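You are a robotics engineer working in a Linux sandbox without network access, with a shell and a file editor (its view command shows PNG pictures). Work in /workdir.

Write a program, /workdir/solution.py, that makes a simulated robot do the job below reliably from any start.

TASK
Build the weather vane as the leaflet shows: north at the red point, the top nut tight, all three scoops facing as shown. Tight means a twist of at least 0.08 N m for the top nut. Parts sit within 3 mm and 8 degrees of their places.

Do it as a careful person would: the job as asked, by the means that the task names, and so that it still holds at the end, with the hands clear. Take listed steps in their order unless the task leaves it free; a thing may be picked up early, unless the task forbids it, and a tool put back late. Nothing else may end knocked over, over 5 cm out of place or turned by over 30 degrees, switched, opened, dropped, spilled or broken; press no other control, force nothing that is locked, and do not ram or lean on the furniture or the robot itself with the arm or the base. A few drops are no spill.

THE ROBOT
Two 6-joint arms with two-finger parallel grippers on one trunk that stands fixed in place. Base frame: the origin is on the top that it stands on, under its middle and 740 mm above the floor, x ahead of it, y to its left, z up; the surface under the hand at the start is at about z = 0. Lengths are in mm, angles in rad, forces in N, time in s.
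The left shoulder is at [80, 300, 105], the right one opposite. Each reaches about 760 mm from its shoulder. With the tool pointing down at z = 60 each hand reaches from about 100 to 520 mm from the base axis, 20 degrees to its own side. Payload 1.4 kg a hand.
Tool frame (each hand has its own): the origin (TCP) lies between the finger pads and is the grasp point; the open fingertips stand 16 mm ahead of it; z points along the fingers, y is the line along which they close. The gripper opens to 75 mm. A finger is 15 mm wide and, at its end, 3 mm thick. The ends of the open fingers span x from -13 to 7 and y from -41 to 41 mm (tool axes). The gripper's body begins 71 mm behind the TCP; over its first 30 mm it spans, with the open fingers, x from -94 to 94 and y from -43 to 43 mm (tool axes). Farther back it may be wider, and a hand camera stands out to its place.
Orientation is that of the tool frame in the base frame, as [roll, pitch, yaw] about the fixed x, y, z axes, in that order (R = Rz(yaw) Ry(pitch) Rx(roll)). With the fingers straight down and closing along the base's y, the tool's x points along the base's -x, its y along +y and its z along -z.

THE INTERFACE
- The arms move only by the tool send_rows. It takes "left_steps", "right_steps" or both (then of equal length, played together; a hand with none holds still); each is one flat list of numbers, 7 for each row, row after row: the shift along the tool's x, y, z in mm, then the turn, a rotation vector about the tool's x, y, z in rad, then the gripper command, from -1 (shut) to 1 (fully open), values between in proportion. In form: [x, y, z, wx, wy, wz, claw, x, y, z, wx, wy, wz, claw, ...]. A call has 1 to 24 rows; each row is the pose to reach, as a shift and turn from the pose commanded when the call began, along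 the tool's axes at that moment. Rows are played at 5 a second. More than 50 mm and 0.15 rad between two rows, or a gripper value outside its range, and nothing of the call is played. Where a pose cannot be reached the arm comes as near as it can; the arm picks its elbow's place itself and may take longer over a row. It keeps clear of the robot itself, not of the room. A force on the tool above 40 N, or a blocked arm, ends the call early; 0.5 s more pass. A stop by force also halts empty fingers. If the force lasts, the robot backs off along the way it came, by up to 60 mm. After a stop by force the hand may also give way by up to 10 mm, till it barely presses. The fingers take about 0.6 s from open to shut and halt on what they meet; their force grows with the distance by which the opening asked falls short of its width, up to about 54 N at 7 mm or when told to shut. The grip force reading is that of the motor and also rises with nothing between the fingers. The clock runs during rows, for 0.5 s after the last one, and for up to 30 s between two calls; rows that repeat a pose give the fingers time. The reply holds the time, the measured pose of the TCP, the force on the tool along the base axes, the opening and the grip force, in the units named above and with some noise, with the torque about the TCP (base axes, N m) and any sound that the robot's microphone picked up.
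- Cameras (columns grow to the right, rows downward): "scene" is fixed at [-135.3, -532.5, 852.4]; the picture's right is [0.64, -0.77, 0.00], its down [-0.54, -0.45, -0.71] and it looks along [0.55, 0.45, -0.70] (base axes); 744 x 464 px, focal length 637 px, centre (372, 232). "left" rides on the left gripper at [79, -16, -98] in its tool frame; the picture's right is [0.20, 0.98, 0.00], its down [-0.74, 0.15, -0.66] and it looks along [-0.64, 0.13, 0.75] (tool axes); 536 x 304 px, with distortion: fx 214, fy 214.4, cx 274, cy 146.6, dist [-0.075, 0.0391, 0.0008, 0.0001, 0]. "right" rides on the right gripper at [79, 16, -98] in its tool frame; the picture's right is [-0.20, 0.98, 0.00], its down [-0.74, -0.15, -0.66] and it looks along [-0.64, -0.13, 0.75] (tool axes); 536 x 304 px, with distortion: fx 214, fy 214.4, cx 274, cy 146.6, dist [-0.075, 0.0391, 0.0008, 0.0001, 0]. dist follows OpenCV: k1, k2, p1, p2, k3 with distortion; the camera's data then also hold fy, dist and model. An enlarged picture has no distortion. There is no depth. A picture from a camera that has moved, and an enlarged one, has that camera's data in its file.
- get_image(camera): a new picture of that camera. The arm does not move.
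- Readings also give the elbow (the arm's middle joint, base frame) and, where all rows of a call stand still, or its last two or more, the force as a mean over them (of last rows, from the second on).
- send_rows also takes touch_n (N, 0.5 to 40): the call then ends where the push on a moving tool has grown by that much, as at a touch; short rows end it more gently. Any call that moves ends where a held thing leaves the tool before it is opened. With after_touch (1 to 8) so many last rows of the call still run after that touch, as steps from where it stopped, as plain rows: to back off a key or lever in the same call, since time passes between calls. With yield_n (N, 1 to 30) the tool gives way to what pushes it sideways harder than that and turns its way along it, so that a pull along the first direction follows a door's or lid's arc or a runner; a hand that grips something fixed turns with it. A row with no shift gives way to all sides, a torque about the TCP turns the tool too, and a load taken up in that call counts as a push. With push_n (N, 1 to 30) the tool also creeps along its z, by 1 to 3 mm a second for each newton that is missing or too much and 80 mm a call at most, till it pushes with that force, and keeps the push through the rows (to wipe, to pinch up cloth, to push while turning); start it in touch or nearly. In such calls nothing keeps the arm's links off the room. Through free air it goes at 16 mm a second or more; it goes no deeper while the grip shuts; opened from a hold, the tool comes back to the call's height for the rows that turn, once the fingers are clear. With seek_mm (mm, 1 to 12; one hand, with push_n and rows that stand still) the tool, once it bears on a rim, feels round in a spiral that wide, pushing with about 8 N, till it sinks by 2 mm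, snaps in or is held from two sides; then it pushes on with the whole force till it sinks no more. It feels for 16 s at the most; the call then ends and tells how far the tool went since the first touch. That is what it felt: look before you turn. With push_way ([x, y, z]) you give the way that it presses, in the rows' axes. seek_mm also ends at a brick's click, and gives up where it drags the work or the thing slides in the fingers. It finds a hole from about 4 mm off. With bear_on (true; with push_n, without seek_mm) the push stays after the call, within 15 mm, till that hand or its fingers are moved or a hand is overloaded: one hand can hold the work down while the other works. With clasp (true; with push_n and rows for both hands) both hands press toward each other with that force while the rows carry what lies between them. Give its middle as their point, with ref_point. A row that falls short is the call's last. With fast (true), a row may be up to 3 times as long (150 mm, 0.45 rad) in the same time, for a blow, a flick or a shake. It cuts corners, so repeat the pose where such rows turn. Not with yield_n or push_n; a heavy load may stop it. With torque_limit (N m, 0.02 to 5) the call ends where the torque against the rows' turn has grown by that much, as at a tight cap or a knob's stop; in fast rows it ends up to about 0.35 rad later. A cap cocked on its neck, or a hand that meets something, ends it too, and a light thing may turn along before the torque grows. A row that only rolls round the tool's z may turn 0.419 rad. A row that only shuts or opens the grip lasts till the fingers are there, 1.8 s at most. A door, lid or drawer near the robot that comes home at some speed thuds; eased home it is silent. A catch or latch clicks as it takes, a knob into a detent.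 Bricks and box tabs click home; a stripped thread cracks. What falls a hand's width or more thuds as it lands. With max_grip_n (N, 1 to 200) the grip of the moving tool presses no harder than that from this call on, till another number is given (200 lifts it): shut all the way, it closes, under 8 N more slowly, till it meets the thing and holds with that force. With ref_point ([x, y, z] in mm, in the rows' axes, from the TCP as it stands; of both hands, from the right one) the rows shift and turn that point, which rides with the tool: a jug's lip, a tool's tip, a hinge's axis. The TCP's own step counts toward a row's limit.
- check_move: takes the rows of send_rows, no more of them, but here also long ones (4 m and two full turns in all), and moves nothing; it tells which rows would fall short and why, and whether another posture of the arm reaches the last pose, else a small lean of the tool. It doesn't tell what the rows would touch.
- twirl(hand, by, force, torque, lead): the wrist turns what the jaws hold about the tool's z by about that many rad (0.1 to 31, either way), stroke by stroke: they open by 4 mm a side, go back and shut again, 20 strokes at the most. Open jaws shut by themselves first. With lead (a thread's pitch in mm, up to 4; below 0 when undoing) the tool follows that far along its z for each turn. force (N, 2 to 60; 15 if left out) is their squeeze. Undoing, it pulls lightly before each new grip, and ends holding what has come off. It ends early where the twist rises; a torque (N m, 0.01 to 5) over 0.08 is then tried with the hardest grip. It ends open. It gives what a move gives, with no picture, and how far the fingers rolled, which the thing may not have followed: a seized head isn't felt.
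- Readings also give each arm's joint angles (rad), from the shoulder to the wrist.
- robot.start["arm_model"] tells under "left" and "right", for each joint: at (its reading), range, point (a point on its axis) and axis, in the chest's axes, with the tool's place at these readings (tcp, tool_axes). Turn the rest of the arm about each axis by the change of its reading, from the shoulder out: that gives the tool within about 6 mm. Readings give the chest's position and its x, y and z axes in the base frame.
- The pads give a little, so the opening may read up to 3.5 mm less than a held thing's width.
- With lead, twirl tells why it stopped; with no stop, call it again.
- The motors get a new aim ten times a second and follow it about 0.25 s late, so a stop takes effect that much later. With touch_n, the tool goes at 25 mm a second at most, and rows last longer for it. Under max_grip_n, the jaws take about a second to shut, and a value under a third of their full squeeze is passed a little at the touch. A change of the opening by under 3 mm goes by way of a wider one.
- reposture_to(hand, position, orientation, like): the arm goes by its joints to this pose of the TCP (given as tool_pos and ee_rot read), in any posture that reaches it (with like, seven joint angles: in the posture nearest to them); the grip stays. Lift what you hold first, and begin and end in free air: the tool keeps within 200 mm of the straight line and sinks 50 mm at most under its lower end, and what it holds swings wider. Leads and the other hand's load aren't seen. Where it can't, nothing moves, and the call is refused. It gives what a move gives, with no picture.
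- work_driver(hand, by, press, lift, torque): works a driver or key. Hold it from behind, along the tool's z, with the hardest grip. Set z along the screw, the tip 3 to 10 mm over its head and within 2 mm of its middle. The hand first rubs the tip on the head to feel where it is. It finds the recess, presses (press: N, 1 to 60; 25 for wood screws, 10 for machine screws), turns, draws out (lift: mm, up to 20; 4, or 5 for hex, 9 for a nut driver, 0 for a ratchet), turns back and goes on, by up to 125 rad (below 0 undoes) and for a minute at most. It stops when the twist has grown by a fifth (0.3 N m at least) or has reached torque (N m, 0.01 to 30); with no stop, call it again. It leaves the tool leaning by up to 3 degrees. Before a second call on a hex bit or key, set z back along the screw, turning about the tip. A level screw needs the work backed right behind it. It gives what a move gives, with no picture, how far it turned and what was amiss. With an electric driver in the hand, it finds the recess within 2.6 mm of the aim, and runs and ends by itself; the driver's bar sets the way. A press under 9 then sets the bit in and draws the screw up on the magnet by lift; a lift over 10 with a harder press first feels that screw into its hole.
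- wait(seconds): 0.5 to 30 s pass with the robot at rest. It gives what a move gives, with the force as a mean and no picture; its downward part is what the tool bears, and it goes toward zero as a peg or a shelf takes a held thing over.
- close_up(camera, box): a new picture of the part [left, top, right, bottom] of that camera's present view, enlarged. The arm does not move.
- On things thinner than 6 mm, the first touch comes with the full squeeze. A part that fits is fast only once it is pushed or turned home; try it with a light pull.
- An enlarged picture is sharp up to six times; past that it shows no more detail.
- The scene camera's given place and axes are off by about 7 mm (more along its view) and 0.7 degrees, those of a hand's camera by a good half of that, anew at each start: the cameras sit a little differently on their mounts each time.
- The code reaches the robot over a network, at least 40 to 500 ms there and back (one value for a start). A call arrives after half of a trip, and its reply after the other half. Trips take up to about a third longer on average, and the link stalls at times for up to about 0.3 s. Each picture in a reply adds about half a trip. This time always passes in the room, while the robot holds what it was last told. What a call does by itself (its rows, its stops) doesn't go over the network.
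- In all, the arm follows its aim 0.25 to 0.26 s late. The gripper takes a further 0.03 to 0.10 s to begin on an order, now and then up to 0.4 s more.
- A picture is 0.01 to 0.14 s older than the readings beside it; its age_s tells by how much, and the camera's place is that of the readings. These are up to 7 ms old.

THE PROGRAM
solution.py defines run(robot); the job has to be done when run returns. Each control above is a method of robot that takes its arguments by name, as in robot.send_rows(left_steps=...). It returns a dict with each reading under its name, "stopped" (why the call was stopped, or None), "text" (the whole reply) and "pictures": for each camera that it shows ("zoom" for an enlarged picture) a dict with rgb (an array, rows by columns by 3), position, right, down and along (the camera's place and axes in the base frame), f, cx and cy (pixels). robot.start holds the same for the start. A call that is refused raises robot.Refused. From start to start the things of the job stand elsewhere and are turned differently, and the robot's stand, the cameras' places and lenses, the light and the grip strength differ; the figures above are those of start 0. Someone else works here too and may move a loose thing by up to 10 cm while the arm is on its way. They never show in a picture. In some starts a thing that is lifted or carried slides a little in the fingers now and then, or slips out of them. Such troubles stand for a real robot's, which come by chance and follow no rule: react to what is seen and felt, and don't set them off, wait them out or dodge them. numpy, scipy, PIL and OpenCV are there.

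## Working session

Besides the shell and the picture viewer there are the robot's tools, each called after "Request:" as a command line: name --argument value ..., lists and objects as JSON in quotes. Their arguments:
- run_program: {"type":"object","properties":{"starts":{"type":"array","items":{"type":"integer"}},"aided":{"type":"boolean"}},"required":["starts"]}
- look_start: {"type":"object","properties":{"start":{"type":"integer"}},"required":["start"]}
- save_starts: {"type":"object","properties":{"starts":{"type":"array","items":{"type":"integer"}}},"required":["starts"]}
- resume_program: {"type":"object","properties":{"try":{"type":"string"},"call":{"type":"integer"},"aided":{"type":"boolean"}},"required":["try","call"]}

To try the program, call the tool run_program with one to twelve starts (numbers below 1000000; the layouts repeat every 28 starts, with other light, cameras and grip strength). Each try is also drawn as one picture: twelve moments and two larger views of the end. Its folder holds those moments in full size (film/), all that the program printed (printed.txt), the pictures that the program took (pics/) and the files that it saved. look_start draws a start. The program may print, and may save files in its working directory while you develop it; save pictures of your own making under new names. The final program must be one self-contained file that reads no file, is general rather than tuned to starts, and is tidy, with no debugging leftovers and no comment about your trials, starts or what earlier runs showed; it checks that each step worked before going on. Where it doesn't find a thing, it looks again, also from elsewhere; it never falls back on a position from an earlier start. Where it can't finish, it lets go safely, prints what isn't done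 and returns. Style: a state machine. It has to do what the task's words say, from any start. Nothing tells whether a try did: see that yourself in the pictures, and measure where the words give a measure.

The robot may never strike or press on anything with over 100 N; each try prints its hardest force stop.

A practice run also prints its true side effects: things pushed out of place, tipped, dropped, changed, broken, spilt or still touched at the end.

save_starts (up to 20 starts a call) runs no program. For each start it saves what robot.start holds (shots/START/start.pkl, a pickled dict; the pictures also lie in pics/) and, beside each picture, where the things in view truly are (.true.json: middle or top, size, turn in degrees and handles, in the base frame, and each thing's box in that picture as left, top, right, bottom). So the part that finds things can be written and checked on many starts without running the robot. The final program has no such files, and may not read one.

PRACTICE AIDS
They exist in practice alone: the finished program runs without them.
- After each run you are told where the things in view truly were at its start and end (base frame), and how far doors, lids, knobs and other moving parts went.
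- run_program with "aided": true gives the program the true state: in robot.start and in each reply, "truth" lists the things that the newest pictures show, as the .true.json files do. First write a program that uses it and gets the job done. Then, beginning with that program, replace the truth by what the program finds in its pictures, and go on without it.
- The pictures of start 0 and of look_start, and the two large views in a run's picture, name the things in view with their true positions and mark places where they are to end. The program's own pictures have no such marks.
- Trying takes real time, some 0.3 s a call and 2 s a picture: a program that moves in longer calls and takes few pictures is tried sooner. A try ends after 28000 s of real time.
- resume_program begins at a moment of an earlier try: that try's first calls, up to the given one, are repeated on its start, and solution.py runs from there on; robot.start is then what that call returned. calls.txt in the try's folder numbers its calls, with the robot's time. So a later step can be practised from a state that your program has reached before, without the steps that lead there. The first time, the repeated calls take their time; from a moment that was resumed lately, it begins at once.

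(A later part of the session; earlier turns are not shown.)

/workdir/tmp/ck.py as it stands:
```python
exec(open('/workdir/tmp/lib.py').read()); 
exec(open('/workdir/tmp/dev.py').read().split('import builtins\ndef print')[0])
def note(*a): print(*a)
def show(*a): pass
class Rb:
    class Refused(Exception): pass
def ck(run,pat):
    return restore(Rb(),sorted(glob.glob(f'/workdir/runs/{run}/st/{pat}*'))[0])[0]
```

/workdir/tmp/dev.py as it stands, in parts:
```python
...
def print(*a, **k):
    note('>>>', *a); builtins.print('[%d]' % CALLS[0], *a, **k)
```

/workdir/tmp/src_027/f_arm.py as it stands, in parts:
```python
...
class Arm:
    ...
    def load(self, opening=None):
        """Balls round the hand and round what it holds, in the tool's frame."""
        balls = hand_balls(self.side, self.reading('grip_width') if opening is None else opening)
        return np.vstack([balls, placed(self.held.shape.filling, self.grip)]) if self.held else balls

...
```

```bash
cd /workdir; cat src/f_arm.py; sed -n 1,302p src/k_work.py
```

```text
# ---------------------------------------------------------------- moving an arm

class Setback(Exception):
    """A step went wrong; the job may go on after a new look."""


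class Refusal(Setback):
    """The robot would not make a move that was planned."""


# Spreads of an arm's errors: six joint zeros, the pose of its foot and the pose of its camera.
SPREADS = np.r_[np.array([0.4, 0.5, 1.5, 2, 2, 2.5]) * DEG, 6, 4, 2.5, np.array([0.2, 0.4, 0.2]) * DEG,
                3, 3, 3, np.array([0.2, 0.3, 0.2]) * DEG]
USUAL_ERRORS = np.r_[np.zeros(10), -0.85 * DEG, np.zeros(7)]
JOINT_SPRINGS = np.array([80, 80, 80, 10, 10, 10]) * 1000.0


class Link:
    """The robot and its latest readings, which both arms share."""

    def __init__(self, robot):
        self.robot = robot
        self.note(robot.start)

    def note(self, reply):
        self.readings = reply
        self.poses = {name: pose(reply[f'{name}_tool_pos'],
                                 Rotation.from_euler('xyz', reply[f'{name}_ee_rot']).as_matrix())
                      for name in ('left', 'right')}


class Arm:
    """One arm. Joint angles are as read; poses are true ones unless they are called read."""

    def __init__(self, link, name):
        self.link, self.name, self.side = link, name, 1 if name == 'left' else -1
        self.aim, self.opening = self.read_pose(), 75.0
        view = View(link.robot.start['pictures'][name])
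        palm = view.log[int(view.centre[1] + 1.3 * PALM * view.f):-8, view.size[0] // 3:-view.size[0] // 3]
        self.cast = np.median(palm[..., ::2] - palm[..., 1:2], (0, 1))
        self.mount, self.lens = inv(self.aim) @ view.pose, (view.f, view.centre + 0.5, view.size)
        self.errors, self.sightings, self.fingers = USUAL_ERRORS.copy(), [], None
        self.held, self.grip = None, np.eye(4)

    def reading(self, what):
        return self.link.readings[f'{self.name}_{what}']

    def read_pose(self):
        return self.link.poses[self.name]

    @property
    def q(self):
        return inverse(self.side, self.read_pose())

    @property
    def tool(self):
        return self.tool_at(self.q)

    @property
    def aimed(self):
        """Where the tool would be if it had followed its command."""
        return self.tool_at(inverse(self.side, self.aim))

    @property
    def empty(self):
        return self.reading('grip_width') < 1.2

    def foot(self, errors):
        return shifted(turned_about(np.eye(4), np.array([60, 300 * self.side, 60]), errors[9:12]), errors[6:9])

    def tool_at(self, q, errors=None):
        errors = self.errors if errors is None else errors
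        return self.foot(errors) @ forward(self.side, q + errors[:6] + sag(self.side, q))

    def camera(self, errors=None):
        """The camera's pose in the tool's frame."""
        errors = self.errors if errors is None else errors
        return nudged(self.mount, errors[12:])

    def joints(self, T):
        q = inverse(self.side, inv(self.foot(self.errors)) @ T) - self.errors[:6]
        return q - sag(self.side, q)

    def load(self, opening=None):
        """Balls round the hand and round what it holds, in the tool's frame."""
        balls = hand_balls(self.side, self.reading('grip_width') if opening is None else opening)
        return np.vstack([balls, placed(self.held.shape.filling, self.grip)]) if self.held else balls

    def balls(self, q, load):
        """Centres (n, balls, 3) and radii of the load's balls and then of the links', for joint angles (n, 6)."""
        q = np.atleast_2d(q)
        shoulder, elbow, wrist, cuff, tool = chain(self.side, q + self.errors[:6] + sag(self.side, q))
        links = [wrist + cuff @ [x, 0, -WRIST] for x in (70, 40)]
        links += [wrist + t * (elbow - wrist) for t in (0, 0.2, 0.4, 0.6, 0.8)]
        links += [elbow + t * (shoulder - elbow) for t in (0, 0.2, 0.4, 0.6, 0.8)]
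        centres = apply(self.foot(self.errors), np.concatenate([carried(load, tool), np.stack(links, 1)], 1))
        return centres, np.r_[load[:, 3], 38, 38, 45, 42, 42, 42, 50, 52, 45, 42, 42, 45]

    def body(self, q=None, load=None):
        """Balls (x, y, z, radius) round the whole arm, at one or more postures."""
        centres, radii = self.balls(self.q if q is None else q, self.load() if load is None else load)
        return np.c_[centres.reshape(-1, 3), np.tile(radii, len(centres))]

    def steps(self, read_poses):
        """The arguments of a call that has one row for each read pose."""
        claw = np.clip(self.opening / 37.5 - 1, -1, 1)
        rows, turn = [], np.zeros(3)
        for step in inv(self.aim) @ np.array(read_poses):
            short = rotvec(step)
            turn = short if norm(short - turn) < np.pi else short - 2 * np.pi * unit(short)
            rows += [*step[:3, 3], *turn, claw]
        return {f'{self.name}_steps': [float(value) for value in rows]}

    def play(self, read_poses, rest=0, **options):
        """Plays one row for each read pose. Returns why the robot stopped, if it did."""
        read_poses = list(read_poses) + [read_poses[-1]] * rest
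        if not np.isfinite(read_poses).all():
            raise Setback(f'the {self.name} arm cannot reach that far')
        for first in range(0, len(read_poses), 24):
            chunk = read_poses[first:first + 24]
            reply = self.link.robot.send_rows(**self.steps(chunk), **options)
            self.link.note(reply)
            self.aim = chunk[-1]
            if reply['stopped'] or 'out of reach' in reply['text']:
                self.aim = self.read_pose()
                return reply['stopped'] or 'out of reach'
        return None

    def allows(self, route):
        """Whether the robot, which keeps clear of itself, would go along a route of joint angles."""
        poses = self.rows(route, 12)
        picks = np.unique(np.linspace(0, len(poses) - 1, 24).astype(int))
        return 'fall short' not in self.link.robot.check_move(**self.steps([poses[i] for i in picks]))['text']

    def rows(self, route, pace):
        """Read poses along a route of joint angles, eased at both ends, at most pace mm apart."""
        route = np.vstack([inverse(self.side, self.aim), route])
        fine = np.vstack([np.linspace(a, b, 12, endpoint=False) for a, b in zip(route, route[1:])] + [route[-1]])
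        poses = forward(self.side, fine)
        shifts = np.linalg.norm(np.diff(poses[:, :3, 3], axis=0), axis=1)
        turns = Rotation.from_matrix(poses[1:, :3, :3] @ poses[:-1, :3, :3].transpose(0, 2, 1)).magnitude()
        clock = np.r_[0, np.cumsum(np.maximum(shifts / pace, turns / min(0.135, pace / 150)) + 1e-9)]
        speeds = np.r_[0.5, np.ones(int(np.ceil(clock[-1])) - 1), 0.5] if clock[-1] > 1 else np.ones(1)
        ticks = np.cumsum(speeds) / speeds.sum() * clock[-1]
        return list(forward(self.side, np.stack([np.interp(ticks, clock, column) for column in fine.T], -1)))

    def follow(self, route, pace=40, rest=0):
        """Goes along a route of joint angles through free air; if something is in the way, it stops pushing."""
        stopped = self.play(self.rows(route, pace), rest)
        miss = difference(self.aim, self.read_pose())
        if not stopped and (norm(miss[:3]) > 20 or norm(miss[3:]) > 6 * DEG):
            stopped = self.play(self.rows([self.q], 10), 2) or 'it touches something'
        if stopped:
            raise Setback(f'the {self.name} arm was held up ({stopped})')

    def line(self, T):
        """Joint angles along the straight way to a pose."""
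        start = self.aimed
        step = difference(T, start)
        count = int(max(norm(step[:3]) / 15, norm(step[3:]) / 0.08)) + 1
        route = self.joints(np.array([nudged(start, step * k / count) for k in range(1, count + 1)]))
        if slack(route).min() < 0:
            raise Setback(f'the {self.name} arm cannot reach that far')
        return route

    def glide(self, T, pace=15, rest=0):
        self.follow(self.line(T), pace, rest)

    def settle(self, T, within=0.8, tries=2):
        """Brings the tool to a pose close by, making up for the friction in the joints."""
        for _ in range(tries):
            miss = difference(T, self.tool)
            if norm(miss[:3]) < within and norm(miss[3:]) < within * DEG:
                break
            self.glide(nudged(self.aimed, 0.7 * miss), 6, 2)

    def pressing(self, T, point, force):
        """The read pose to command so that the tool, held at T by what it touches at point, pushes with force."""
        q = self.joints(T)
        tools = forward(self.side, q + np.vstack([np.zeros(6), 1e-4 * np.eye(6)]))
        places = tools @ np.r_[apply(inv(T), point), 1]
        torques = (places[1:, :3] - places[0, :3]) @ force / 1e-4
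        return forward(self.side, q + torques / JOINT_SPRINGS)

    def set_jaws(self, opening, rest=0, **options):
        self.opening = opening
        self.play([self.aim], rest, **options)

    def blind(self, local):
        """Which points, given in the camera's frame, are out of its picture or behind the open hand."""
        f, centre, size = self.lens
        pixels = local[..., :2] / np.maximum(local[..., 2:], 1) * f + centre
        mask = np.ones(size[::-1], np.uint8)
        mask[14:int(centre[1] + PALM * f) - 6, 20:-20] = 0
        for *place, radius in placed(finger_pair(75), inv(self.camera())):
            spot = np.array(place[:2]) / place[2] * f + centre
            cv2.circle(mask, tuple(spot.astype(int)), int(radius / place[2] * f + 7), 1, -1)
        pixels = np.clip(np.nan_to_num(pixels), 0, size - 1).astype(int)
        return mask[pixels[..., 1], pixels[..., 0]] > 0

    def look(self, points=None, border=12):
        """A picture of the hand's camera, enlarged round the points if there are any."""
        f, centre, size = self.lens
        if points is None:
            picture = self.link.robot.get_image(camera=self.name)['pictures'][self.name]
        else:
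            local = apply(inv(self.tool @ self.camera()), points)
            flat = local[:, :2] / np.maximum(local[:, 2:], 20)
            square = np.minimum(np.sum(flat ** 2, 1, keepdims=True), 2)
            pixels = np.clip(flat * (1 - 0.075 * square + 0.039 * square ** 2) * f + centre, 0, size)
            low, high = pixels.min(0), pixels.max(0)
            half = np.clip(np.max(((high - low) / 2 + border) / size), 0.09, 0.5) * size
            middle = np.clip((low + high) / 2, half, size - half)
            frame = [int(round(value)) for value in (*(middle - half), *(middle + half))]
            picture = self.link.robot.close_up(camera=self.name, box=frame)['pictures']['zoom']
        view = View(picture, self.cast)
        self.link.poses[self.name] = view.pose @ inv(self.mount)
        view.pose = self.tool @ self.camera()
        return view


# ---------------------------------------------------------------- where the parts go

SIGN_TURNS = {'north': 0, 'west': 1, 'south': 2, 'east': 3}
STACK = {'sleeve': DISC_TOP, 'arrow': DISC_TOP + 65, 'wheel': DISC_TOP + 110, 'nut': SHOULDER + 1}
SLEEVE_FLIP = pose(65 * Z, rot(X * np.pi))
SCOOP_FLIP = upright(2 * STEM_BACK * X, np.pi)
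SCOOP_SEATS = [spin(k * 2 * np.pi / 3) @ upright((WHEEL_RING, -STEM_BACK, WHEEL_SOCKET_FLOOR - STEM_END), np.pi / 2)
               for k in range(3)]


def goal_of(room, thing, turning=None):
    """Where a part is to go; a scoop may count on a turn of the wheel at the cost turning."""
    base, kind = room.base.pose, thing.kind
    if kind in SIGNS:
        seat = base @ spin(SIGN_TURNS[kind] * np.pi / 2) @ pose((SOCKET_RING, 0, DISC_TOP))
        return Goal([seat, seat @ spin(np.pi)], 24)
    if kind in STACK:
        return Goal([base @ upright(STACK[kind] * Z, yaw * DEG) for yaw in range(0, 360, 10)], MAST_TOP - STACK[kind] + 12)
    seats = [room.part('wheel').pose @ seat for seat in SCOOP_SEATS]
    seats = [seat for seat in seats if all(norm(seat[:3, 3] - t.pose[:3, 3]) > 30 or t is thing for t in room.rotor())]
    turns = np.zeros(1) if turning is None else np.arange(-180, 180, 10) * DEG
    poses = [room.about_mast(turn) @ seat for seat in seats for turn in turns]
    turns = np.tile(turns, len(seats))
    return Goal(poses, WHEEL_SOCKET_TOP - WHEEL_SOCKET_FLOOR + 14, (turns != 0) * (turning or 0) + 0.15 * np.abs(turns), turns)


def seat_near(room, thing, T):
    """Of the places that a part may have on the vane, the one nearest to a pose."""
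    return min(goal_of(room, thing).poses, key=lambda seat: norm((seat - T)[:3] * [20, 20, 20, 1]))


def resting_places(room, thing, count=7):
    """Poses in which a part lies still, on the spots with the most room round them."""
    shape, radius = thing.shape, norm(thing.shape.half)
    obstacles = room.obstacles(but=[thing, room.board])

    def apart(points):
        return np.min([t.shape.gap(apply(inv(t.pose), points), 200) for t in obstacles], 0)

    def lies_free(T, level):
        points = apply(T, shape.filling[:, :3])
        return room.floor(points).max() <= level and apart(points).min() > 8

    spots = np.array([(x, y, 0.0) for x in range(180, 500, 20) for y in range(-400, 401, 20)])
    spots[:, 2] = room.floor(spots)
    even = np.ptp(room.floor(spots[:, None] + ring(min(radius, 35) + 10, 0, 12)), axis=1) == 0
    gaps = apart(spots + 10 * Z)
    costs = np.maximum(1 - (gaps - radius) / 70, 0) + np.linalg.norm(spots - [300, 0, 0], axis=1) / 900
    costs[~even | (gaps < min(radius, 35) + 12)] = np.inf
    places = []
    for _ in range(count):
        i = costs.argmin()
        if np.isfinite(costs[i]):
            ways = [(laid(shape, turn, spots[i]), costs[i] + rest[4]) for rest in STEADY[thing.kind] for turn in turns_of(rest)]
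            places += [way for way in ways if lies_free(way[0], spots[i, 2])]
            costs[np.linalg.norm(spots - spots[i], axis=1) < 90] = np.inf
    if not places:
        raise Setback(f'no free spot to lay the {thing.kind} on')
    return Goal([T for T, _ in places], 25, [cost for _, cost in places])


def any_way_down(arm, places):
    """The same spots, for a part that is laid down with the hand turned much as it is."""
    shape = arm.held.shape
    corners = [apply(T, np.vstack(shape.corners)) for T in places.poses]
    spots = thinned(np.array([np.r_[apply(T, shape.middle)[:2], c[:, 2].min()] for T, c in zip(places.poses, corners)]), 20)
    turns = [leaning((0, 0, 0), heading * DEG, lean * DEG)[:3, :3] @ arm.grip[:3, :3]
             for heading in range(-90, 91, 30) for lean in (0, 25, 50)]
    return Goal([laid(shape, turn, spot) for spot in spots for turn in turns], places.rise)


def plan_relay(planner, start, goal):
    """A plan that lays a part down so that a second grip can take it to its goal."""
    room = planner.room
    places = resting_places(room, planner.thing)
    onward = np.full(len(places.poses), np.inf)
    for arm in room.arms:
        ends = planner.costs + planner.reach(arm, planner.grips, goal).min(1)
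        grips, ends = planner.grips[np.isfinite(ends)], ends[np.isfinite(ends)]
        for i, T in enumerate(places.poses if len(grips) else []):
            tools = T @ grips
            high = (tools[:, 2, :3] @ BODY_BALLS[:, :3].T - BODY_BALLS[:, 3]).min(1) + tools[:, 2, 3] > room.floor(T[:3, 3]) + 3
            onward[i] = min(onward[i], np.min((ends + strain(planner.taking(arm, tools)))[high], initial=np.inf))
    places.costs += onward
    for _ in range(5):
        plan = planner.plan(start, places)
        if plan is None or planner.plan(plan.seat, goal, 200):
            return plan
        places.costs[[norm(difference(T, plan.seat) / [1, 1, 1, 0.02, 0.02, 0.02]) < 40 for T in places.poses]] = np.inf
    return None


# ---------------------------------------------------------------- close looks

def play_of(room, thing):
    """By how much a thing may tip: the wheel sits loosely on the mast, and gives way to the weight of a scoop."""
    return (1.7 if thing.kind == 'wheel' and len(room.rotor()) > 1 else 0.15) * DEG


def landmark(room, thing):
    """What the place of a part is measured against."""
    return room.part('wheel') if thing.kind in ('nut', 'scoop') else room.base


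def anchor(room, view, target):
    """Corrects the pose of a view by the edges of a thing whose place is known. Returns whether it shows them."""
    room.screen(view, [target])
    starts = [target.pose] + [start.pose for start in slide(target.shape, [target.pose], view, 7, 1, 0.8)]
    loose, play = target.kind == 'wheel', play_of(room, target)
    prior = stiffness(1.4, np.array([play, play, (0.4 if loose else 0.15) * DEG]))
    found = best_fit(target.shape, starts, [view], prior, None, 6 * loose, 0.62, (3, 2, 1.2, 0.8))
    show('anchor', view, [(target.shape, found.pose)], found, target.pose)
    if found.score > 0.3:
        view.pose = target.pose @ inv(found.pose) @ view.pose
    return found.score > 0.3


def look_at(room, arm, thing):
    """Where a loose part is, by a look from the hand that is about to take it; None if it is gone."""
    view = room.screen(arm.look(thing.corners, 16), [thing])
    starts = [thing.pose] + [start.pose for start in slide(thing.shape, [thing.pose], view, 10, 1, 0.7)]
    found = best_fit(thing.shape, starts, [view], thing.info, tries=12)
    show('look ' + thing.kind, view, [(thing.shape, found.pose)], found, thing.pose)
    there = found.score > 0.28 and colour_share(view, thing.kind, found.pose) > 0.5
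    mistaken = thing.kind == 'scoop' and (stem_seen(view, found.pose) < -0.2 or rim_missed(view, found.pose) > 0.45)
    return found.pose if there and not mistaken else None


def fit_held(room, arm, views):
    """Finds how the held part lies between the pads. Returns whether the views show it."""
    if arm.empty:
        raise Setback(f'the {arm.held.kind} has slipped out')
    thing, tool = arm.held, arm.tool
    thing.pose, axes = tool @ arm.grip, np.kron(np.eye(2), tool[:3, :3])
    views = [room.screen(view, [thing]) for view in views]
    rock, good = (4 * DEG, 0.5) if thing.kind == 'scoop' else (0.7 * DEG, 0.62)
    spins = thing.kind in ('arrow', 'wheel')

    def prior(shift, turn):
        spread = np.linalg.inv(axes @ stiffness([shift, 1.0, shift], [rock, turn, rock]) @ axes.T)
        spread[3:, 3:] += spins * (3 * DEG) ** 2 * np.outer(thing.pose[:3, 2], thing.pose[:3, 2])
        return np.linalg.inv(spread)

    def colour(T):
        return np.mean([(colour_share(view, thing.kind, T) if thing.kind in SIGNS else 0) - overflow(view, thing.kind, T)
                        for view in views])

    def better(found, rival, margin):
        return rival if rival.score + colour(rival.pose) > found.score + colour(found.pose) + margin else found

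    def seek(T):
        starts = [shifted(T, depth * unit(thing.centre - views[-1].eye)) for depth in (0, -3.5, 3.5, -7, 7)]
        found = best_fit(thing.shape, starts, views, prior(2, 3 * DEG), None, 16, good + 0.08, (3, 2, 1.2, 0.8), colour)
        if found.score > good:
            return found
        wide, slips = prior(7, 15 * DEG), itertools.product((-7, 0, 7), (-7, 0, 7), range(-30, 31, 10))
        starts = [tool @ pose((x, 0, z + 6), rot(Y * pitch * DEG)) @ pose(-6 * Z) @ inv(tool) @ T for x, z, pitch in slips]
        rough = sorted((fit(thing.shape, start, views, wide, (4, 2), 70, T) for start in starts), key=lambda f: -f.score)
        slid = best_fit(thing.shape, [f.pose for f in rough[:4]], views, wide, T, 10, good + 0.08, (3, 2, 1.2, 0.8), colour)
        return better(found, slid, 0.05)

    def stem_lacks(T):
        return thing.kind == 'scoop' and sum(stem_seen(view, T) for view in views) < -0.15

    found = seek(thing.pose)
    if thing.kind == 'scoop' and len(views) > 1 and found.score < 0.36:
        flipped = seek(thing.pose @ SCOOP_FLIP)
        found = flipped if flipped.score > max(found.score + 0.08, 0.36) else found
    if stem_lacks(found.pose) or spins and found.score < 0.5:
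        spun = seek(best_spin(thing.kind, found.pose, views))
        found = found if spins and found.score > spun.score else spun
    for view in views:
        show('held ' + thing.kind, view, [(thing.shape, found.pose)], found, thing.pose)
    if found.score < 0.22 or max(colour_share(view, thing.kind, found.pose) for view in views) < 0.4 or stem_lacks(found.pose):
        return False
    arm.grip, thing.pose = inv(tool) @ found.pose, found.pose
    return True


def read_wheel(room, views, span=60):
    """Finds how far the wheel has turned, within span degrees or whole thirds of a turn. Returns whether it is seen."""
    wheel, rotor = room.part('wheel'), room.rotor()
    views = [room.screen(view, rotor) for view in views]
    starts = [wheel.pose @ spin(yaw * DEG) for yaw in range(-span, span + 1, 3)]
    starts = [wheel.pose] + [start.pose for start in slide(wheel.shape, starts, views[0], 4, 3, 0.8)]
    play = play_of(room, wheel)
    prior = stiffness(1.5 if len(views) == 1 else 0.6, np.array([play, play, 4 * DEG]))
    fits = [fit(wheel.shape, start, views, prior, (3, 2, 1.2), anchor=pose(wheel.pose[:3, 3], start[:3, :3])) for start in starts]
    found = max(fits, key=lambda f: f.score - 0.08 * abs(difference(f.pose, wheel.pose)[5]) / (span * DEG))
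    for view in views:
        show('wheel', view, [(wheel.shape, found.pose)], found, wheel.pose)
    if found.score < 0.33:
        return False

    def match(turn):
        places = [room.about_mast(turn) @ thing.pose for thing in rotor if thing is not wheel]
        return sum(colour_share(views[0], 'scoop', T) for T in places) - 0.1 * abs(turn)

    turn = difference(found.pose, wheel.pose)[5]
    turn_rotor(room, max((turn + third * 2 * np.pi / 3 for third in ((-1, 0, 1) if span == 60 else (0,))), key=match))
    return True


def turn_rotor(room, turn):
    for thing in room.rotor():
        thing.pose = room.about_mast(turn) @ thing.pose


def find_wheel(room):
    """Looks at the wheel on the mast from above, to see how it is turned."""
    wheel = room.part('wheel')
    points = apply(wheel.pose, np.vstack([ring(74, 18, 12), ring(40, 8, 6)]))
    for attempt in range(4):
        eyes, _, elevation, distance = room.around(points.mean(0), (190, 330), (25 * DEG, 75 * DEG))
        costs = distance / 400 - elevation + attempt * room.random.uniform(0, 0.5, len(eyes))
        arm = min(room.arms if attempt % 2 else room.arms[::-1], key=lambda a: a.held is not None)
        if room.visit(arm, points, eyes, costs, subject=room.rotor()) and read_wheel(room, [arm.look(points)]):
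            return
    raise Setback('the wheel is not seen on the mast')


def measure(room, arm, lookers, target, points):
    """Finds where the held part is against the target, by pictures that show both."""
    views = [looker.look(points) for looker in lookers]
    if target.kind == 'wheel':
        read_wheel(room, views, 6)
    if not any([anchor(room, view, target) for view in views]):
        raise Setback(f'the {target.kind} is not seen where it was')
    grip = arm.grip
    if not fit_held(room, arm, views):
        raise Setback(f'the {arm.held.kind} is not seen in the hand')
    if norm(difference(arm.grip, grip)[3:]) > 22 * DEG and arm.held.kind not in STACK or arm.grip[:3, 2] @ grip[:3, 2] < 0.9:
        raise Setback(f'the {arm.held.kind} lies otherwise in the hand than was thought')


def in_socket(room, arm, looker, foot):
    """Whether the foot of the held part has gone down in its socket rather than beside it; the wheel may have swung aside."""
    if arm.held.kind == 'scoop':
        read_wheel(room, [looker.look(room.part('wheel').corners)], 24)
    part = arm.tool @ arm.grip
    miss = ((part - seat_near(room, arm.held, part)) @ foot)[:2, 3]
    note('in socket', miss)
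    return norm(miss) < 5.5


def side_view(room, arm, postures, points):
    """Sends the second arm to where it sees the points across the first one's line of sight. Returns who can look."""
    helper, middle = room.other(arm), points.mean(0)
    own = azimuth((arm.tool_at(postures[0]) @ arm.camera())[:3, 3] - middle)
    busy = arm.body(postures, hand_balls(arm.side, arm.reading('grip_width') + 4))
    for distances in ((150, 330), (250, 480)):
        eyes, bearing, elevation, distance = room.around(middle, distances, (5 * DEG, 50 * DEG))
        costs = 1.5 * np.cos(bearing - own) ** 2 + distance / 400 + np.abs(elevation - 20 * DEG)
        if room.visit(helper, points, eyes, costs, busy, 18):
            return [helper, arm]
    return [arm]


def sight_fitted(room, arm, thing):
    """A fit of a part that has been let go at its place, by a picture from where an arm is; None if it is not seen."""
    on_top = thing.kind in ('wheel', 'nut', 'scoop')
    points = np.vstack([thing.corners, apply(thing.pose, box(50, 50, (-20, 0)))])
    if on_top:
        points = np.vstack([points, room.part('wheel').corners])
    if arm.blind(apply(inv(arm.tool @ arm.camera()), thing.corners)).mean() > 0.6:
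        return None
    view = arm.look(points)
    if on_top and not read_wheel(room, [view]):
        return None
    anchor(room, view, landmark(room, thing))
    room.screen(view, [thing])
    turns = range(-180, 180, 4) if thing.kind == 'arrow' else (0,)
    starts = [start.pose for start in slide(thing.shape, [thing.pose @ spin(turn * DEG) for turn in turns], view, 3, 1)]
    if not starts:
        return None
    seat = pose(thing.pose[:3, 3], starts[0][:3, :3])
    prior = stiffness((1, 1, 4), np.array([2, 2, 3]) * DEG)
    found = best_fit(thing.shape, [shifted(seat, h * Z) for h in (0, 4, 8, 12)], [view], prior, tries=8, good=0.6)
    if thing.kind == 'scoop':
        flipped = best_fit(thing.shape, [shifted(seat @ SCOOP_FLIP, h * Z) for h in (0, 6)], [view], prior, tries=4, good=0.6)
        note('flipped', round(flipped.score, 2), round(found.score, 2))
        found = flipped if flipped.score > found.score + 0.12 else found
    show('check ' + thing.kind, view, [(thing.shape, found.pose)], found, seat)
    if found.score < 0.36 or found.share < 0.25 or colour_share(view, thing.kind, found.pose) < 0.5:
        return None
    if thing.kind == 'arrow':
        thing.pose = seat
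    return found


def visit_fitted(room, thing, attempt):
    """Takes an arm to a fresh view of a part on the vane. Returns the arm, or None."""
    arms = sorted(room.arms, key=lambda a: norm(thing.centre[:2] - [60, 300 * a.side]))
    for arm in arms[::-1] if attempt % 2 else arms:
        eyes, _, elevation, distance = room.around(thing.centre, (170, 340), (12 * DEG, 55 * DEG))
        facing = np.abs(unit(eyes - thing.centre) @ thing.pose[:3, 0]) * (thing.kind in SIGNS)
        costs = distance / 300 + np.abs(elevation - 30 * DEG) - 0.6 * facing + room.random.uniform(0, 0.4, len(eyes))
        if room.visit(arm, thinned(thing.corners, 10), eyes, costs, subject=[thing]):
            return arm
    return None
```

```bash
cd /workdir; cat tmp/t_cp.py; cat tmp/dev.py; cat tmp/full.py; cat rs.sh xb.sh; cat tmp/t_sf.py
```

```text
exec(open('/workdir/tmp/ck.py').read())
import os
R=[]
for run in sorted(os.path.basename(d) for p in sys.argv[1:] for d in glob.glob(f'/workdir/runs/{p}_start*') if os.path.isdir(d)):
    L=open(f'/workdir/runs/{run}/log.txt').read()
    for blk in L.split('== STATE ')[1:]:
        m=re.match(r'(\d+)_fit_(south|north|east|west|scoop)',blk)
        if not m: continue
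        g=re.findall(r'guide \[ ?(\S+) +(\S+) *\] h=(\S+) .*F \[([^\]]*)\].*\[([^\[\]]*)\] *[^\[\]]*$',blk,re.M)
        hov=[x for x in g if float(x[0])>15]; nxt=[x for x in g if float(x[0])<15]
        if not hov or not nxt or len(hov[-1][4].split())<6 or len(nxt[0][4].split())<6: continue
        b=ck(run,blk.split()[0]); arm=b.holder; kind=m.group(2); plug=SCOOP_PLUG if kind=='scoop' else SIGN_PLUG
        S=b.plan.seat[:3,:3]; h=np.array(hov[-1][4].replace(',',' ').split(),float); tilt=h[3:]@S; way=np.sign([tilt[1],-tilt[0]])*(abs(tilt[:2][::-1])>2)
        foot=b.plan.seat@plug.foot@pose(plug.depth*Z,rot(tilt*DEG)); T=foot@inv(arm.grip@plug.foot)
        def C(f):
            P=arm.tool_at(inverse(arm.side,arm.pressing(T,foot[:3,3],S@f)))@arm.grip@plug.foot; return (P[:3,3]-foot[:3,3])@S
        c=C(-Z); e=np.array(nxt[0][4].replace(',',' ').split(),float)[:3]@S
        R.append((kind,round(c[0]/-c[2]*way[0],2),round(c[1]/-c[2]*way[1],2),round(-c[2],1),round(C(X)[0],1),round(C(Y)[1],1),'Setback' in blk,float(nxt[0][2]),run[2]+run[-4:].replace('t','/')+'/'+m.group(1),(e[:2]*way).round(1)))
pickle.dump(R,open('tmp/cp.pkl','wb'))
for kinds in (('south','north'),('east','west'),('scoop',)):
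    for lo,hi in ((-9,-.6),(-.6,-.2),(-.2,.2),(.2,.6),(.6,9)):
        s=[r for r in R if r[0] in kinds and lo<=r[1]<hi]; t=[r for r in R if r[0] in kinds and lo<=r[2]<hi]
        print(kinds,lo,hi,'x: %d/%d'%(sum(r[6] for r in s),len(s)),' y: %d/%d'%(sum(r[6] for r in t),len(t)))

# ---- development helpers
import pickle, time, os, builtins, traceback
def note(*a):
    with open('log.txt', 'a') as f: builtins.print(*a, file=f)
np.set_printoptions(precision=2, suppress=True, linewidth=170)
_shown = [0]
def show(name, view, items, found=None, before=None):
    im = (255 * (view.rgb / 255.) ** 0.7).astype(np.uint8).copy()
    for sh, T in items:
        t = Trace(sh, T, view, None, 400)
        if t.count:
            for p in t.pixels: cv2.circle(im, tuple(np.round(p * 16).astype(int)), 10, (0, 255, 0), -1, cv2.LINE_AA, 4)
    _shown[0] += 1
    text = '%03d %s' % (_shown[0], name) + (' %.2f' % found.score if found else '')
    cv2.putText(im, text, (4, 14), 0, 0.5, (255, 0, 255), 1)
    os.makedirs('dbg', exist_ok=True)
    cv2.imwrite('dbg/%03d.jpg' % _shown[0], im[:, :, ::-1])
    keep = dict(vars(view)); keep.pop("chroma", None); keep.pop("log"); keep.pop('layers'); keep.pop('known'); keep['blockers'] = [(_kind(s), T, m) for s, T, m in view.blockers]
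    pickle.dump((name, keep, [(_kind(s), T) for s, T in items], before), open('dbg/%03d.pkl' % _shown[0], 'wb'))
    note(text, difference(found.pose, before) * [1, 1, 1, 57.3, 57.3, 57.3] if before is not None else '')
def _kind(s):
    return next((k for k, v in {**SHAPES, 'base': BASE, 'racks': RACKS}.items() if v is s), None)
LOG = []
def report(arm, what, ref=None):
    LOG.append((what, arm.side, arm.aim, arm.read_pose(), {k: v for k, v in arm.link.readings.items() if k.startswith(arm.name)}, arm.grip)); pickle.dump(LOG, open('log.pkl', 'wb'))
    r = arm.link.readings; d = difference(arm.read_pose(), arm.aim) * [1, 1, 1, 57.3, 57.3, 57.3]
    extra = [l for l in r['text'].split('\n') if not l.startswith(('left', 'right', 'clock', 'chest', 'truth'))]
    note('  [%d t%.0f] %s lag' % (CALLS[0], r['clock'], what), d, 'F', np.array(r.get(arm.name + '_mean force', arm.reading('contact_force'))), 'w', arm.reading('grip_width'), arm.reading('gripper_force'),
          '' if ref is None else difference(arm.tool @ arm.grip, ref) * [1, 1, 1, 57.3, 57.3, 57.3], r['stopped'] or '', ' '.join(extra)[:300])
SEEN = []; CALLS = [0]; SPENT = {}
class Counting:
    def __init__(self, robot): self._r = robot; self.start = robot.start; self.Refused = robot.Refused
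    def __getattr__(self, name):
        def call(**k):
            t = time.time(); out = getattr(self._r, name)(**k); CALLS[0] += 1
            if out.get('stopped') or 'sound' in out.get('text', '').lower(): note('  !! call', CALLS[0], name, out.get('stopped'), [l for l in out['text'].split('\n') if 'sound' in l.lower() or 'stop' in l.lower()])
            for th in [t for t in out.get('truth') or [] if 'tilt' in t and 'centre' in t]:
                key = (th['name'], tuple(th['centre']), th['tilt'])
                if name != 'send_rows' and not any(k[0] == key[0] and norm(np.subtract(k[1], key[1])) < 2.5 and abs(k[2] - key[2]) < 3 for k in SEEN):
                    SEEN.append(key); note('     truth', CALLS[0], th['name'], th['centre'], th['yaw'], th['tilt'])
            s = SPENT.setdefault(name, [0, 0]); s[0] += 1; s[1] += round(time.time() - t, 2)
            return out
        return call
def save(room, name, **more):
    state = dict(calls=CALLS[0], base=room.base.pose, things=[(t.kind, t.pose) for t in room.things], more=more,
                 arms=[dict(aim=a.aim, opening=a.opening, mount=a.mount, lens=a.lens, errors=a.errors, sightings=a.sightings, fingers=a.fingers, grip=a.grip, held=room.things.index(a.held) if a.held else None) for a in room.arms])
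    pickle.dump(state, open(name + '.pkl', 'wb')); note('SAVED', name, 'after call', CALLS[0], 'cpu %.0f' % time.process_time(), SPENT)
def load(robot, path):
    state = pickle.load(open(path, 'rb')); link = Link(robot); arms = []
    things = [Thing(k, SHAPES[k], T) for k, T in state['things']]
    for name, d in zip(('left', 'right'), state['arms']):
        a = Arm.__new__(Arm); vars(a).update(d, link=link, name=name, side=1 if name == 'left' else -1, cast=np.zeros(2))
        a.held = None if d['held'] is None else things[d['held']]; arms.append(a)
    room = Room(arms); room.set_base(state['base']); room.things = things; CALLS[0] = state['calls']
    return room, state['more']
def from_truth(room, truth):
    b = [t for t in truth if 'base' in t['name']][0]['centre']; W = room.base.pose @ inv(upright((b[0], b[1], 11)))
    for t in truth:
        kind = [k for k in SHAPES if k in t['name']]
        if kind and kind[0] != 'scoop':
            sh = SHAPES[kind[0]]; yaw = t['yaw'] * DEG + (np.pi / 2 if kind[0] in SIGNS else 0)
            T = upright(t['centre'], yaw) @ pose((0, 0, -t['size'][2] / 2))
            room.things.append(Thing(kind[0], sh, W @ T))
def all_truth(n):
    import json
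    tr = {}
    for c in ('scene', 'left', 'right'):
        for t in json.load(open(f'/workdir/shots/{n % 28}/pics/000_{c}.true.json'))['things']: tr[(t['name'], tuple(t['centre']))] = t
    return list(tr.values())
def start_number():
    return int(os.path.basename(os.getcwd()).split('start')[1].split('_')[0])
import io
def _names():
    g = globals(); d = {('class', k): v for k, v in g.items() if isinstance(v, type) and k in ('Builder', 'Room', 'Arm', 'Link', 'Thing', 'Plan', 'Goal', 'Block', 'Shape', 'Fit', 'Cloud')}
    d.update({('shape', k): v for k, v in SHAPES.items()}); d.update({('obj', k): g[k] for k in ('BASE', 'RACKS', 'TRUNK', 'FEET', 'TRAY')}); return d
def checkpoint(b, state):
    ids = {id(v): k for k, v in _names().items()}; ids[id(b.robot)] = 'robot'
    class P(pickle.Pickler):
        def persistent_id(self, o): return ids.get(id(o))
    ids[id(b.troubles)] = 'robot'
    link = b.room.arms[0].link; link.readings = {k: v for k, v in link.readings.items() if k not in ('pictures', 'truth')}
    os.makedirs('st', exist_ok=True); name = '%04d_%s_%s' % (CALLS[0], state.__name__, b.thing.kind if b.thing else '')
    with open('st/' + name + '.pkl', 'wb') as f: P(f).dump((b, state.__name__, CALLS[0]))
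    note('== STATE', name, 't=%.0f cpu=%.0f' % (link.readings['clock'], time.process_time()))
def restore(robot, path):
    names = _names(); names['robot'] = robot
    class U(pickle.Unpickler):
        def persistent_load(self, k): return names[k]
    b, state, CALLS[0] = U(open(path, 'rb')).load()
    b.troubles = Setback, robot.Refused, ValueError
    for k, v in dict(failed=None, handovers=0, relays=collections.Counter()).items(): vars(b).setdefault(k, v)
    for t in b.room.things: vars(t).setdefault('tries', [])
    if not hasattr(b.room, 'clutter') and b.room.base: b.room.set_base(b.room.base.pose)
    for a in b.room.arms:
        if not hasattr(a, 'cast'): a.cast = CAST.get(a.name, np.zeros(2))
    return b, getattr(b, state)
CAST = {}

import builtins
def print(*a, **k):
    note('>>>', *a); builtins.print('[%d]' % CALLS[0], *a, **k)

def run(robot):
    robot = Counting(robot); builder = Builder(robot)
    builder.run(builder.calibrate)
    note('END', SPENT, time.process_time())
#!/bin/bash
# usage: rs.sh RUN/st/file.pkl STATES [limit]
echo "RESUME = '/workdir/runs/$1'; STATES = $2" > tmp/res_cfg.py
./xb.sh ${3:-2400} src/*.py tmp/dev.py tmp/res_cfg.py tmp/res.py
#!/bin/bash
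# usage: xb.sh LIMIT files...   (development build with watchdog)
L=$1; shift
(cat "$@"; echo; echo "LIMIT = $L"; cat tmp/watchdog.py) > solution.py; python3 -m py_compile solution.py
exec(open('/workdir/tmp/ck.py').read())
D=pickle.load(open('tmp/held.pkl','rb')); kinds=sys.argv[1].split(','); part,parts=map(int,sys.argv[2].split('/'))
class R: screen=staticmethod(lambda v,b=():v)
class A: empty=False
CW=float(sys.argv[3]); 
for kind in kinds:
    E=[]; E0=[]; t=time.time(); out=[]
    for d in [d for d in D if d['kind']==kind and d['truth'] is not None][part::parts]:
        vs=[dbg(d['run'],i) for i in d['ids']]; a=A(); a.grip=d['grip']; a.tool=vs[0][2]@inv(a.grip); a.held=Thing(d['kind'],SHAPES[d['kind']])
        ok=fit_held(R,a,[v[0] for v in vs]); T=a.held.pose
        e,e0=[(apply(P,SHAPES[kind].middle)-d['truth'])@d['seat'][:3,:3] for P in (T,d['T'])]
        if abs(e0).max()<10: E.append(e); E0.append(e0)
        if max(np.abs(e).max(),np.abs(e0).max())>2.5 or not ok: out.append('%s/%d %s>%s%s'%(d['run'][-3:],d['ids'][0],e0.round().astype(int),e.round().astype(int),'' if ok else 'NO'))
    print(kind,len(E),np.sqrt(np.mean(np.square(E0),0)),'->',np.sqrt(np.mean(np.square(E),0)),'%.0fs'%(time.time()-t),*out,flush=True)
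```

```bash
cd /workdir; (timeout 500 python3 tmp/t_sf.py scoop 0/2 1 > tmp/o1.txt 2>&1 &) ; cat tmp/lg.py; grep -n "STATE\|guide\|Setback" runs/027_start185/log.txt | awk '/0141_fit_north/{f=1} f' | head -30 | cut -c1-230
```

```text
# python3 tmp/lg.py RUN first last  : compact log between calls
import sys,re
L=open(f'/workdir/runs/{sys.argv[1]}/log.txt').read().split('== STATE ')
a,b=int(sys.argv[2]),int(sys.argv[3])
for blk in L[1:]:
    if a<=int(blk[:4])<=b:
        for i,l in enumerate(blk.split('\n')):
            if not l.strip() or l.startswith('stroke'): continue
            l=re.sub(r'\s+',' ',l).strip(); l=re.sub(r'(\d\.\d)\d',r'\1',l) if 'guide' in l or 'shut' in l else re.sub(r'(?<=[\[ ])(-?\d+\.\d)\d(?=[ \]].*\]|\])',r'\1',l) if False else l
            l=re.sub(r'lag \[.*?\] F','F',l).replace('wind ','').replace('.0,',',').replace('.0]',']').replace('[ ','[').replace(' ]',']')
            l=re.sub(r' cpu=\d+','',l)
            m=re.match(r'(\d+ [a-z ]+ [\d.]+) \[(.*)\]',l)
            if m: l=m.group(1)+' ['+' '.join('%.1f'%float(x) for x in m.group(2).split())+']'
            print(('\n= ' if i==0 else '| ')+l,end=' ')
127:== STATE 0141_fit_north t=299 cpu=73
138:  [148 t312] guide [15.6  0. ] h=16.1 lag [-0.9  -0.06  0.51  0.06 -0.43 -0.03] F [-2.83  0.61 -1.13] w 4.4 30.3 [-2.46 -3.01 16.08 -5.87  9.63 -0.04]  
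139:  [149 t318] guide [ 6.6 -3. ] h=1.6 lag [ 5.39  0.34 -0.06 -0.04 -1.   -0.06] F [ 4.47 -0.72  0.08] w 4.4 30.2 [ 6.82  3.79  1.61  0.83 -0.84  0.02]  
141:>>> Setback: the north does not go in.
142:== STATE 0149_recover_north t=318 cpu=78
143:== STATE 0151_carry_north t=322 cpu=78
146:== STATE 0153_fit_north t=325 cpu=79
155:  [160 t336] guide [15.6  0. ] h=15.8 lag [-0.87  0.05  0.2  -0.28 -0.01  0.02] F [-0.83  0.96 -0.64] w 4.4 30.1 [-2.58  2.93 15.83  5.8   9.95 -0.01]  
156:  [161 t341] guide [ 6.6 -3. ] h=2.4 lag [ 4.04 -2.15  0.34 -0.34 -0.67 -0.03] F [ 3.24 -1.82  0.99] w 4.4 30.7 [ 7.04 -6.04  2.43 -0.95 -0.84 -0.28]  
158:>>> Setback: the north does not go in.
159:== STATE 0161_recover_north t=341 cpu=83
162:== STATE 0165_carry_north t=348 cpu=83
164:== STATE 0167_fit_north t=351 cpu=84
174:  [174 t363] guide [15.6  0. ] h=16.5 lag [-1.81  0.35  1.03  0.37 -0.37 -0.06] F [-3.27  0.71 -1.39] w 4.4 30.4 [-3.42 -2.42 16.52 -5.56  9.69 -0.03]  
175:  [175 t364] guide [15.6  0. ] h=15.5 lag [-2.1   0.25  0.67  0.42 -0.25  0.03] F [-2.59  0.35 -0.76] w 4.4 30.6 [-2.57 -2.9  15.5  -5.52  9.81  0.07]  
176:  [176 t370] guide [ 6.6 -3. ] h=0.6 lag [ 3.49 -0.16 -0.37 -0.09 -0.71 -0.1 ] F [ 3.23 -0.62  0.59] w 4.4 30.2 [ 5.97  3.08  0.57  0.83 -0.56 -0.02]  
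178:>>> Setback: the north does not go in.
179:== STATE 0176_recover_north t=370 cpu=88
180:== STATE 0178_carry_north t=374 cpu=88
182:== STATE 0180_fit_north t=376 cpu=88
191:  [187 t388] guide [15.6  0. ] h=16.4 lag [-2.11  0.75  0.78 -0.21  0.12 -0.1 ] F [-3.23  2.17 -1.23] w 4.4 30.1 [-3.91  3.68 16.4   5.88 10.07 -0.13]  
192:  [188 t389] guide [15.6  0. ] h=15.9 lag [-1.87  0.32  0.83 -0.21  0.12 -0.1 ] F [-2.86  1.65 -0.63] w 4.4 30.2 [-2.12  2.78 15.89  5.88 10.07 -0.13]  
193:  [189 t394] guide [ 6.6 -3. ] h=1.3 lag [ 2.47 -1.84 -0.13 -0.17 -0.08 -0.13] F [ 4.28 -1.46  0.83] w 4.4 30.1 [ 6.86 -6.04  1.28 -0.75 -0.29 -0.37]  
195:>>> Setback: the north does not go in.
196:== STATE 0189_recover_north t=394 cpu=92
198:== STATE 0193_carry_north t=402 cpu=93
200:== STATE 0195_fit_north t=405 cpu=93
209:  [202 t418] guide [15.6  0. ] h=16.1 lag [-2.17  0.54  0.58  0.13 -0.22  0.18] F [-2.47  0.35 -1.68] w 4.4 30.1 [-3.81 -2.38 16.14 -5.82  9.84  0.19]  
210:  [203 t419] guide [15.6  0. ] h=16.0 lag [-1.43  0.07  0.85  0.14 -0.32  0.21] F [-2.78  0.6  -1.09] w 4.4 30.2 [-1.55 -3.28 16.03 -5.81  9.73  0.21]  
211:  [204 t424] guide [ 6.6 -3. ] h=1.5 lag [ 3.6   1.15  0.3  -0.3  -0.15 -0.2 ] F [ 2.91 -0.94  0.64] w 4.4 30.2 [ 6.14  4.19  1.5   0.62 -0.03 -0.13]  
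```

```bash
cd /workdir; python3 - <<'E'
import pickle
R=pickle.load(open('tmp/cp.pkl','rb'))
print(len(R))
for r in R:
    if r[0]!='scoop': print(*r)
E
```

```text
94
south 0.54 -0.73 3.8 6.8 7.9 False 3.9 7/163/0075 [-0.3  1.1]
north -0.13 0.49 4.2 8.3 6.2 False 0.5 7/163/0104 [ 1.5 -0. ]
west 0.59 0.58 3.1 7.7 7.7 False 1.9 7/163/0135 [0.3 1.1]
east -0.11 0.42 5.5 6.0 4.2 True 10.1 7/163/0165 [2.1 0.2]
east -0.0 -0.0 5.4 7.1 4.9 True 10.5 7/163/0179 [-0. -0.]
east -0.0 -0.0 5.7 6.4 4.2 True 10.9 7/163/0218 [-0. -0.]
south 0.66 0.88 3.1 6.5 8.3 False 1.9 7/168/0071 [-0.7  0.3]
north -0.07 0.37 3.1 8.2 7.0 False 0.9 7/168/0099 [1.8 1.2]
west 0.78 0.71 2.7 7.0 7.8 False 0.5 7/168/0129 [1. 1.]
east 0.0 0.0 3.3 8.5 7.1 False -0.1 7/168/0160 [0. 0.]
south 0.61 0.94 2.7 5.9 8.5 False 1.9 7/170/0074 [2.1 1.4]
north -0.13 0.45 2.8 8.0 7.2 False 0.4 7/170/0103 [-1.9  1.7]
west 0.93 0.8 2.7 7.5 7.2 False 1.4 7/170/0132 [0.9 2.6]
east -0.01 0.23 2.8 8.4 6.8 False 0.3 7/170/0162 [0.2 0.2]
south 0.73 0.97 3.2 7.0 7.4 False 1.1 7/171/0082 [0.4 2.8]
north 0.03 0.34 2.7 8.3 6.8 True 11.1 7/171/0115 [0.4 1.2]
north 0.05 0.3 2.7 8.5 7.0 False 0.5 7/171/0130 [-0.4  2.7]
west 0.73 0.63 2.2 6.2 8.4 False 2.1 7/171/0162 [0.9 1.1]
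east -0.21 0.53 3.0 8.5 6.4 False -0.1 7/171/0192 [0.6 0.6]
south 0.51 -0.68 3.1 6.5 8.4 False 1.7 7/174/0075 [-1.6  0.2]
north -0.08 0.5 3.8 8.4 6.7 False 0.5 7/174/0105 [2.3 0.8]
west 0.76 0.6 3.2 7.6 7.6 False 1.6 7/174/0134 [0. 2.]
east -0.13 0.44 4.1 8.4 6.1 False -0.1 7/174/0165 [0.9 2. ]
south 0.48 -0.39 2.8 6.1 8.5 False 3.0 7/176/0079 [0.3 1.6]
north -0.25 0.62 4.0 8.4 6.6 False 0.4 7/176/0109 [0.9 0.1]
west 0.87 0.71 3.5 7.6 7.4 False 2.5 7/176/0142 [0.4 2.3]
east -0.0 -0.0 3.7 8.5 7.3 False -0.0 7/176/0174 [ 0. -0.]
south 0.82 1.03 2.8 6.2 8.0 False 1.4 7/177/0123 [2.4 2.3]
north -0.26 0.49 2.7 8.2 6.8 False 1.2 7/177/0151 [-1.   1.9]
west 0.87 1.01 2.8 6.5 8.1 False 1.7 7/177/0183 [0.2 2. ]
east -0.07 0.02 2.6 7.9 7.4 False 1.0 7/177/0215 [-0.3  0.7]
south 0.76 -0.55 2.1 6.0 8.4 False 2.6 7/178/0071 [1.7 0.5]
north -0.18 0.45 2.7 8.4 6.7 False 1.0 7/178/0099 [-0.9  1.1]
west 0.82 0.97 2.7 6.4 8.0 False 1.9 7/178/0128 [0.3 1.7]
east -0.15 0.39 2.7 8.3 6.8 False 0.5 7/178/0157 [0.2 0.7]
south 1.04 0.76 1.7 6.2 7.4 True 12.2 7/185/0098 [ 0.3 -0.7]
south 1.05 0.83 1.8 6.4 7.4 False 2.4 7/185/0111 [ 3.1 -0.3]
north 0.08 0.33 1.9 8.7 5.8 True 1.6 7/185/0141 [6.8 3.8]
north 0.29 0.21 1.9 8.2 6.2 True 2.4 7/185/0153 [7.1 6. ]
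north 0.15 0.2 1.9 8.6 6.0 True 0.6 7/185/0167 [5.9 3.1]
north 0.3 0.2 1.9 8.3 6.3 True 1.3 7/185/0180 [6.9 6. ]
north 0.15 0.17 1.9 8.6 6.0 True 1.5 7/185/0195 [6.1 4.2]
north 0.3 0.22 1.9 8.2 6.3 True 1.0 7/185/0208 [7.1 5.8]
north 0.17 0.14 1.9 8.6 6.0 True 2.0 7/185/0223 [6.  3.5]
north 0.31 0.23 1.9 8.2 6.2 True 2.3 7/185/0236 [6.7 6.4]
north 0.16 0.26 1.9 8.7 5.9 True 1.6 7/185/0250 [6.3 2.9]
north 0.12 0.29 1.9 8.7 5.9 False 1.7 7/185/0282 [-2.1 -0.9]
west 0.67 0.72 1.5 5.0 9.0 False 2.9 7/185/0310 [0.6 0.4]
east 0.0 -0.0 2.2 7.9 6.8 True 12.3 7/185/0341 [ 0. -0.]
east -0.19 0.82 2.4 8.0 5.1 False 1.7 7/185/0354 [0.6 0.2]
south 1.05 -0.43 1.8 6.7 7.1 False 3.5 7/186/0078 [ 2.6 -1.1]
north -0.05 0.48 2.4 8.7 5.7 False 1.3 7/186/0109 [-2.1  0.7]
west 0.44 1.19 3.0 5.3 8.1 False 3.4 7/186/0139 [-0.5  1.1]
east -0.32 0.85 3.0 8.1 5.4 False 2.0 7/186/0170 [-0.1  0.9]
south 1.0 -0.74 2.0 6.0 8.0 False 2.5 7/193/0076 [1.8 1.1]
north -0.35 0.69 2.9 8.6 5.5 False 0.5 7/193/0106 [-1.2  0.5]
west 0.74 1.18 2.6 5.7 8.2 False 2.6 7/193/0136 [-0.1  1.6]
east -0.25 -0.47 2.3 8.0 6.8 False 0.4 7/193/0166 [0.  0.2]
```

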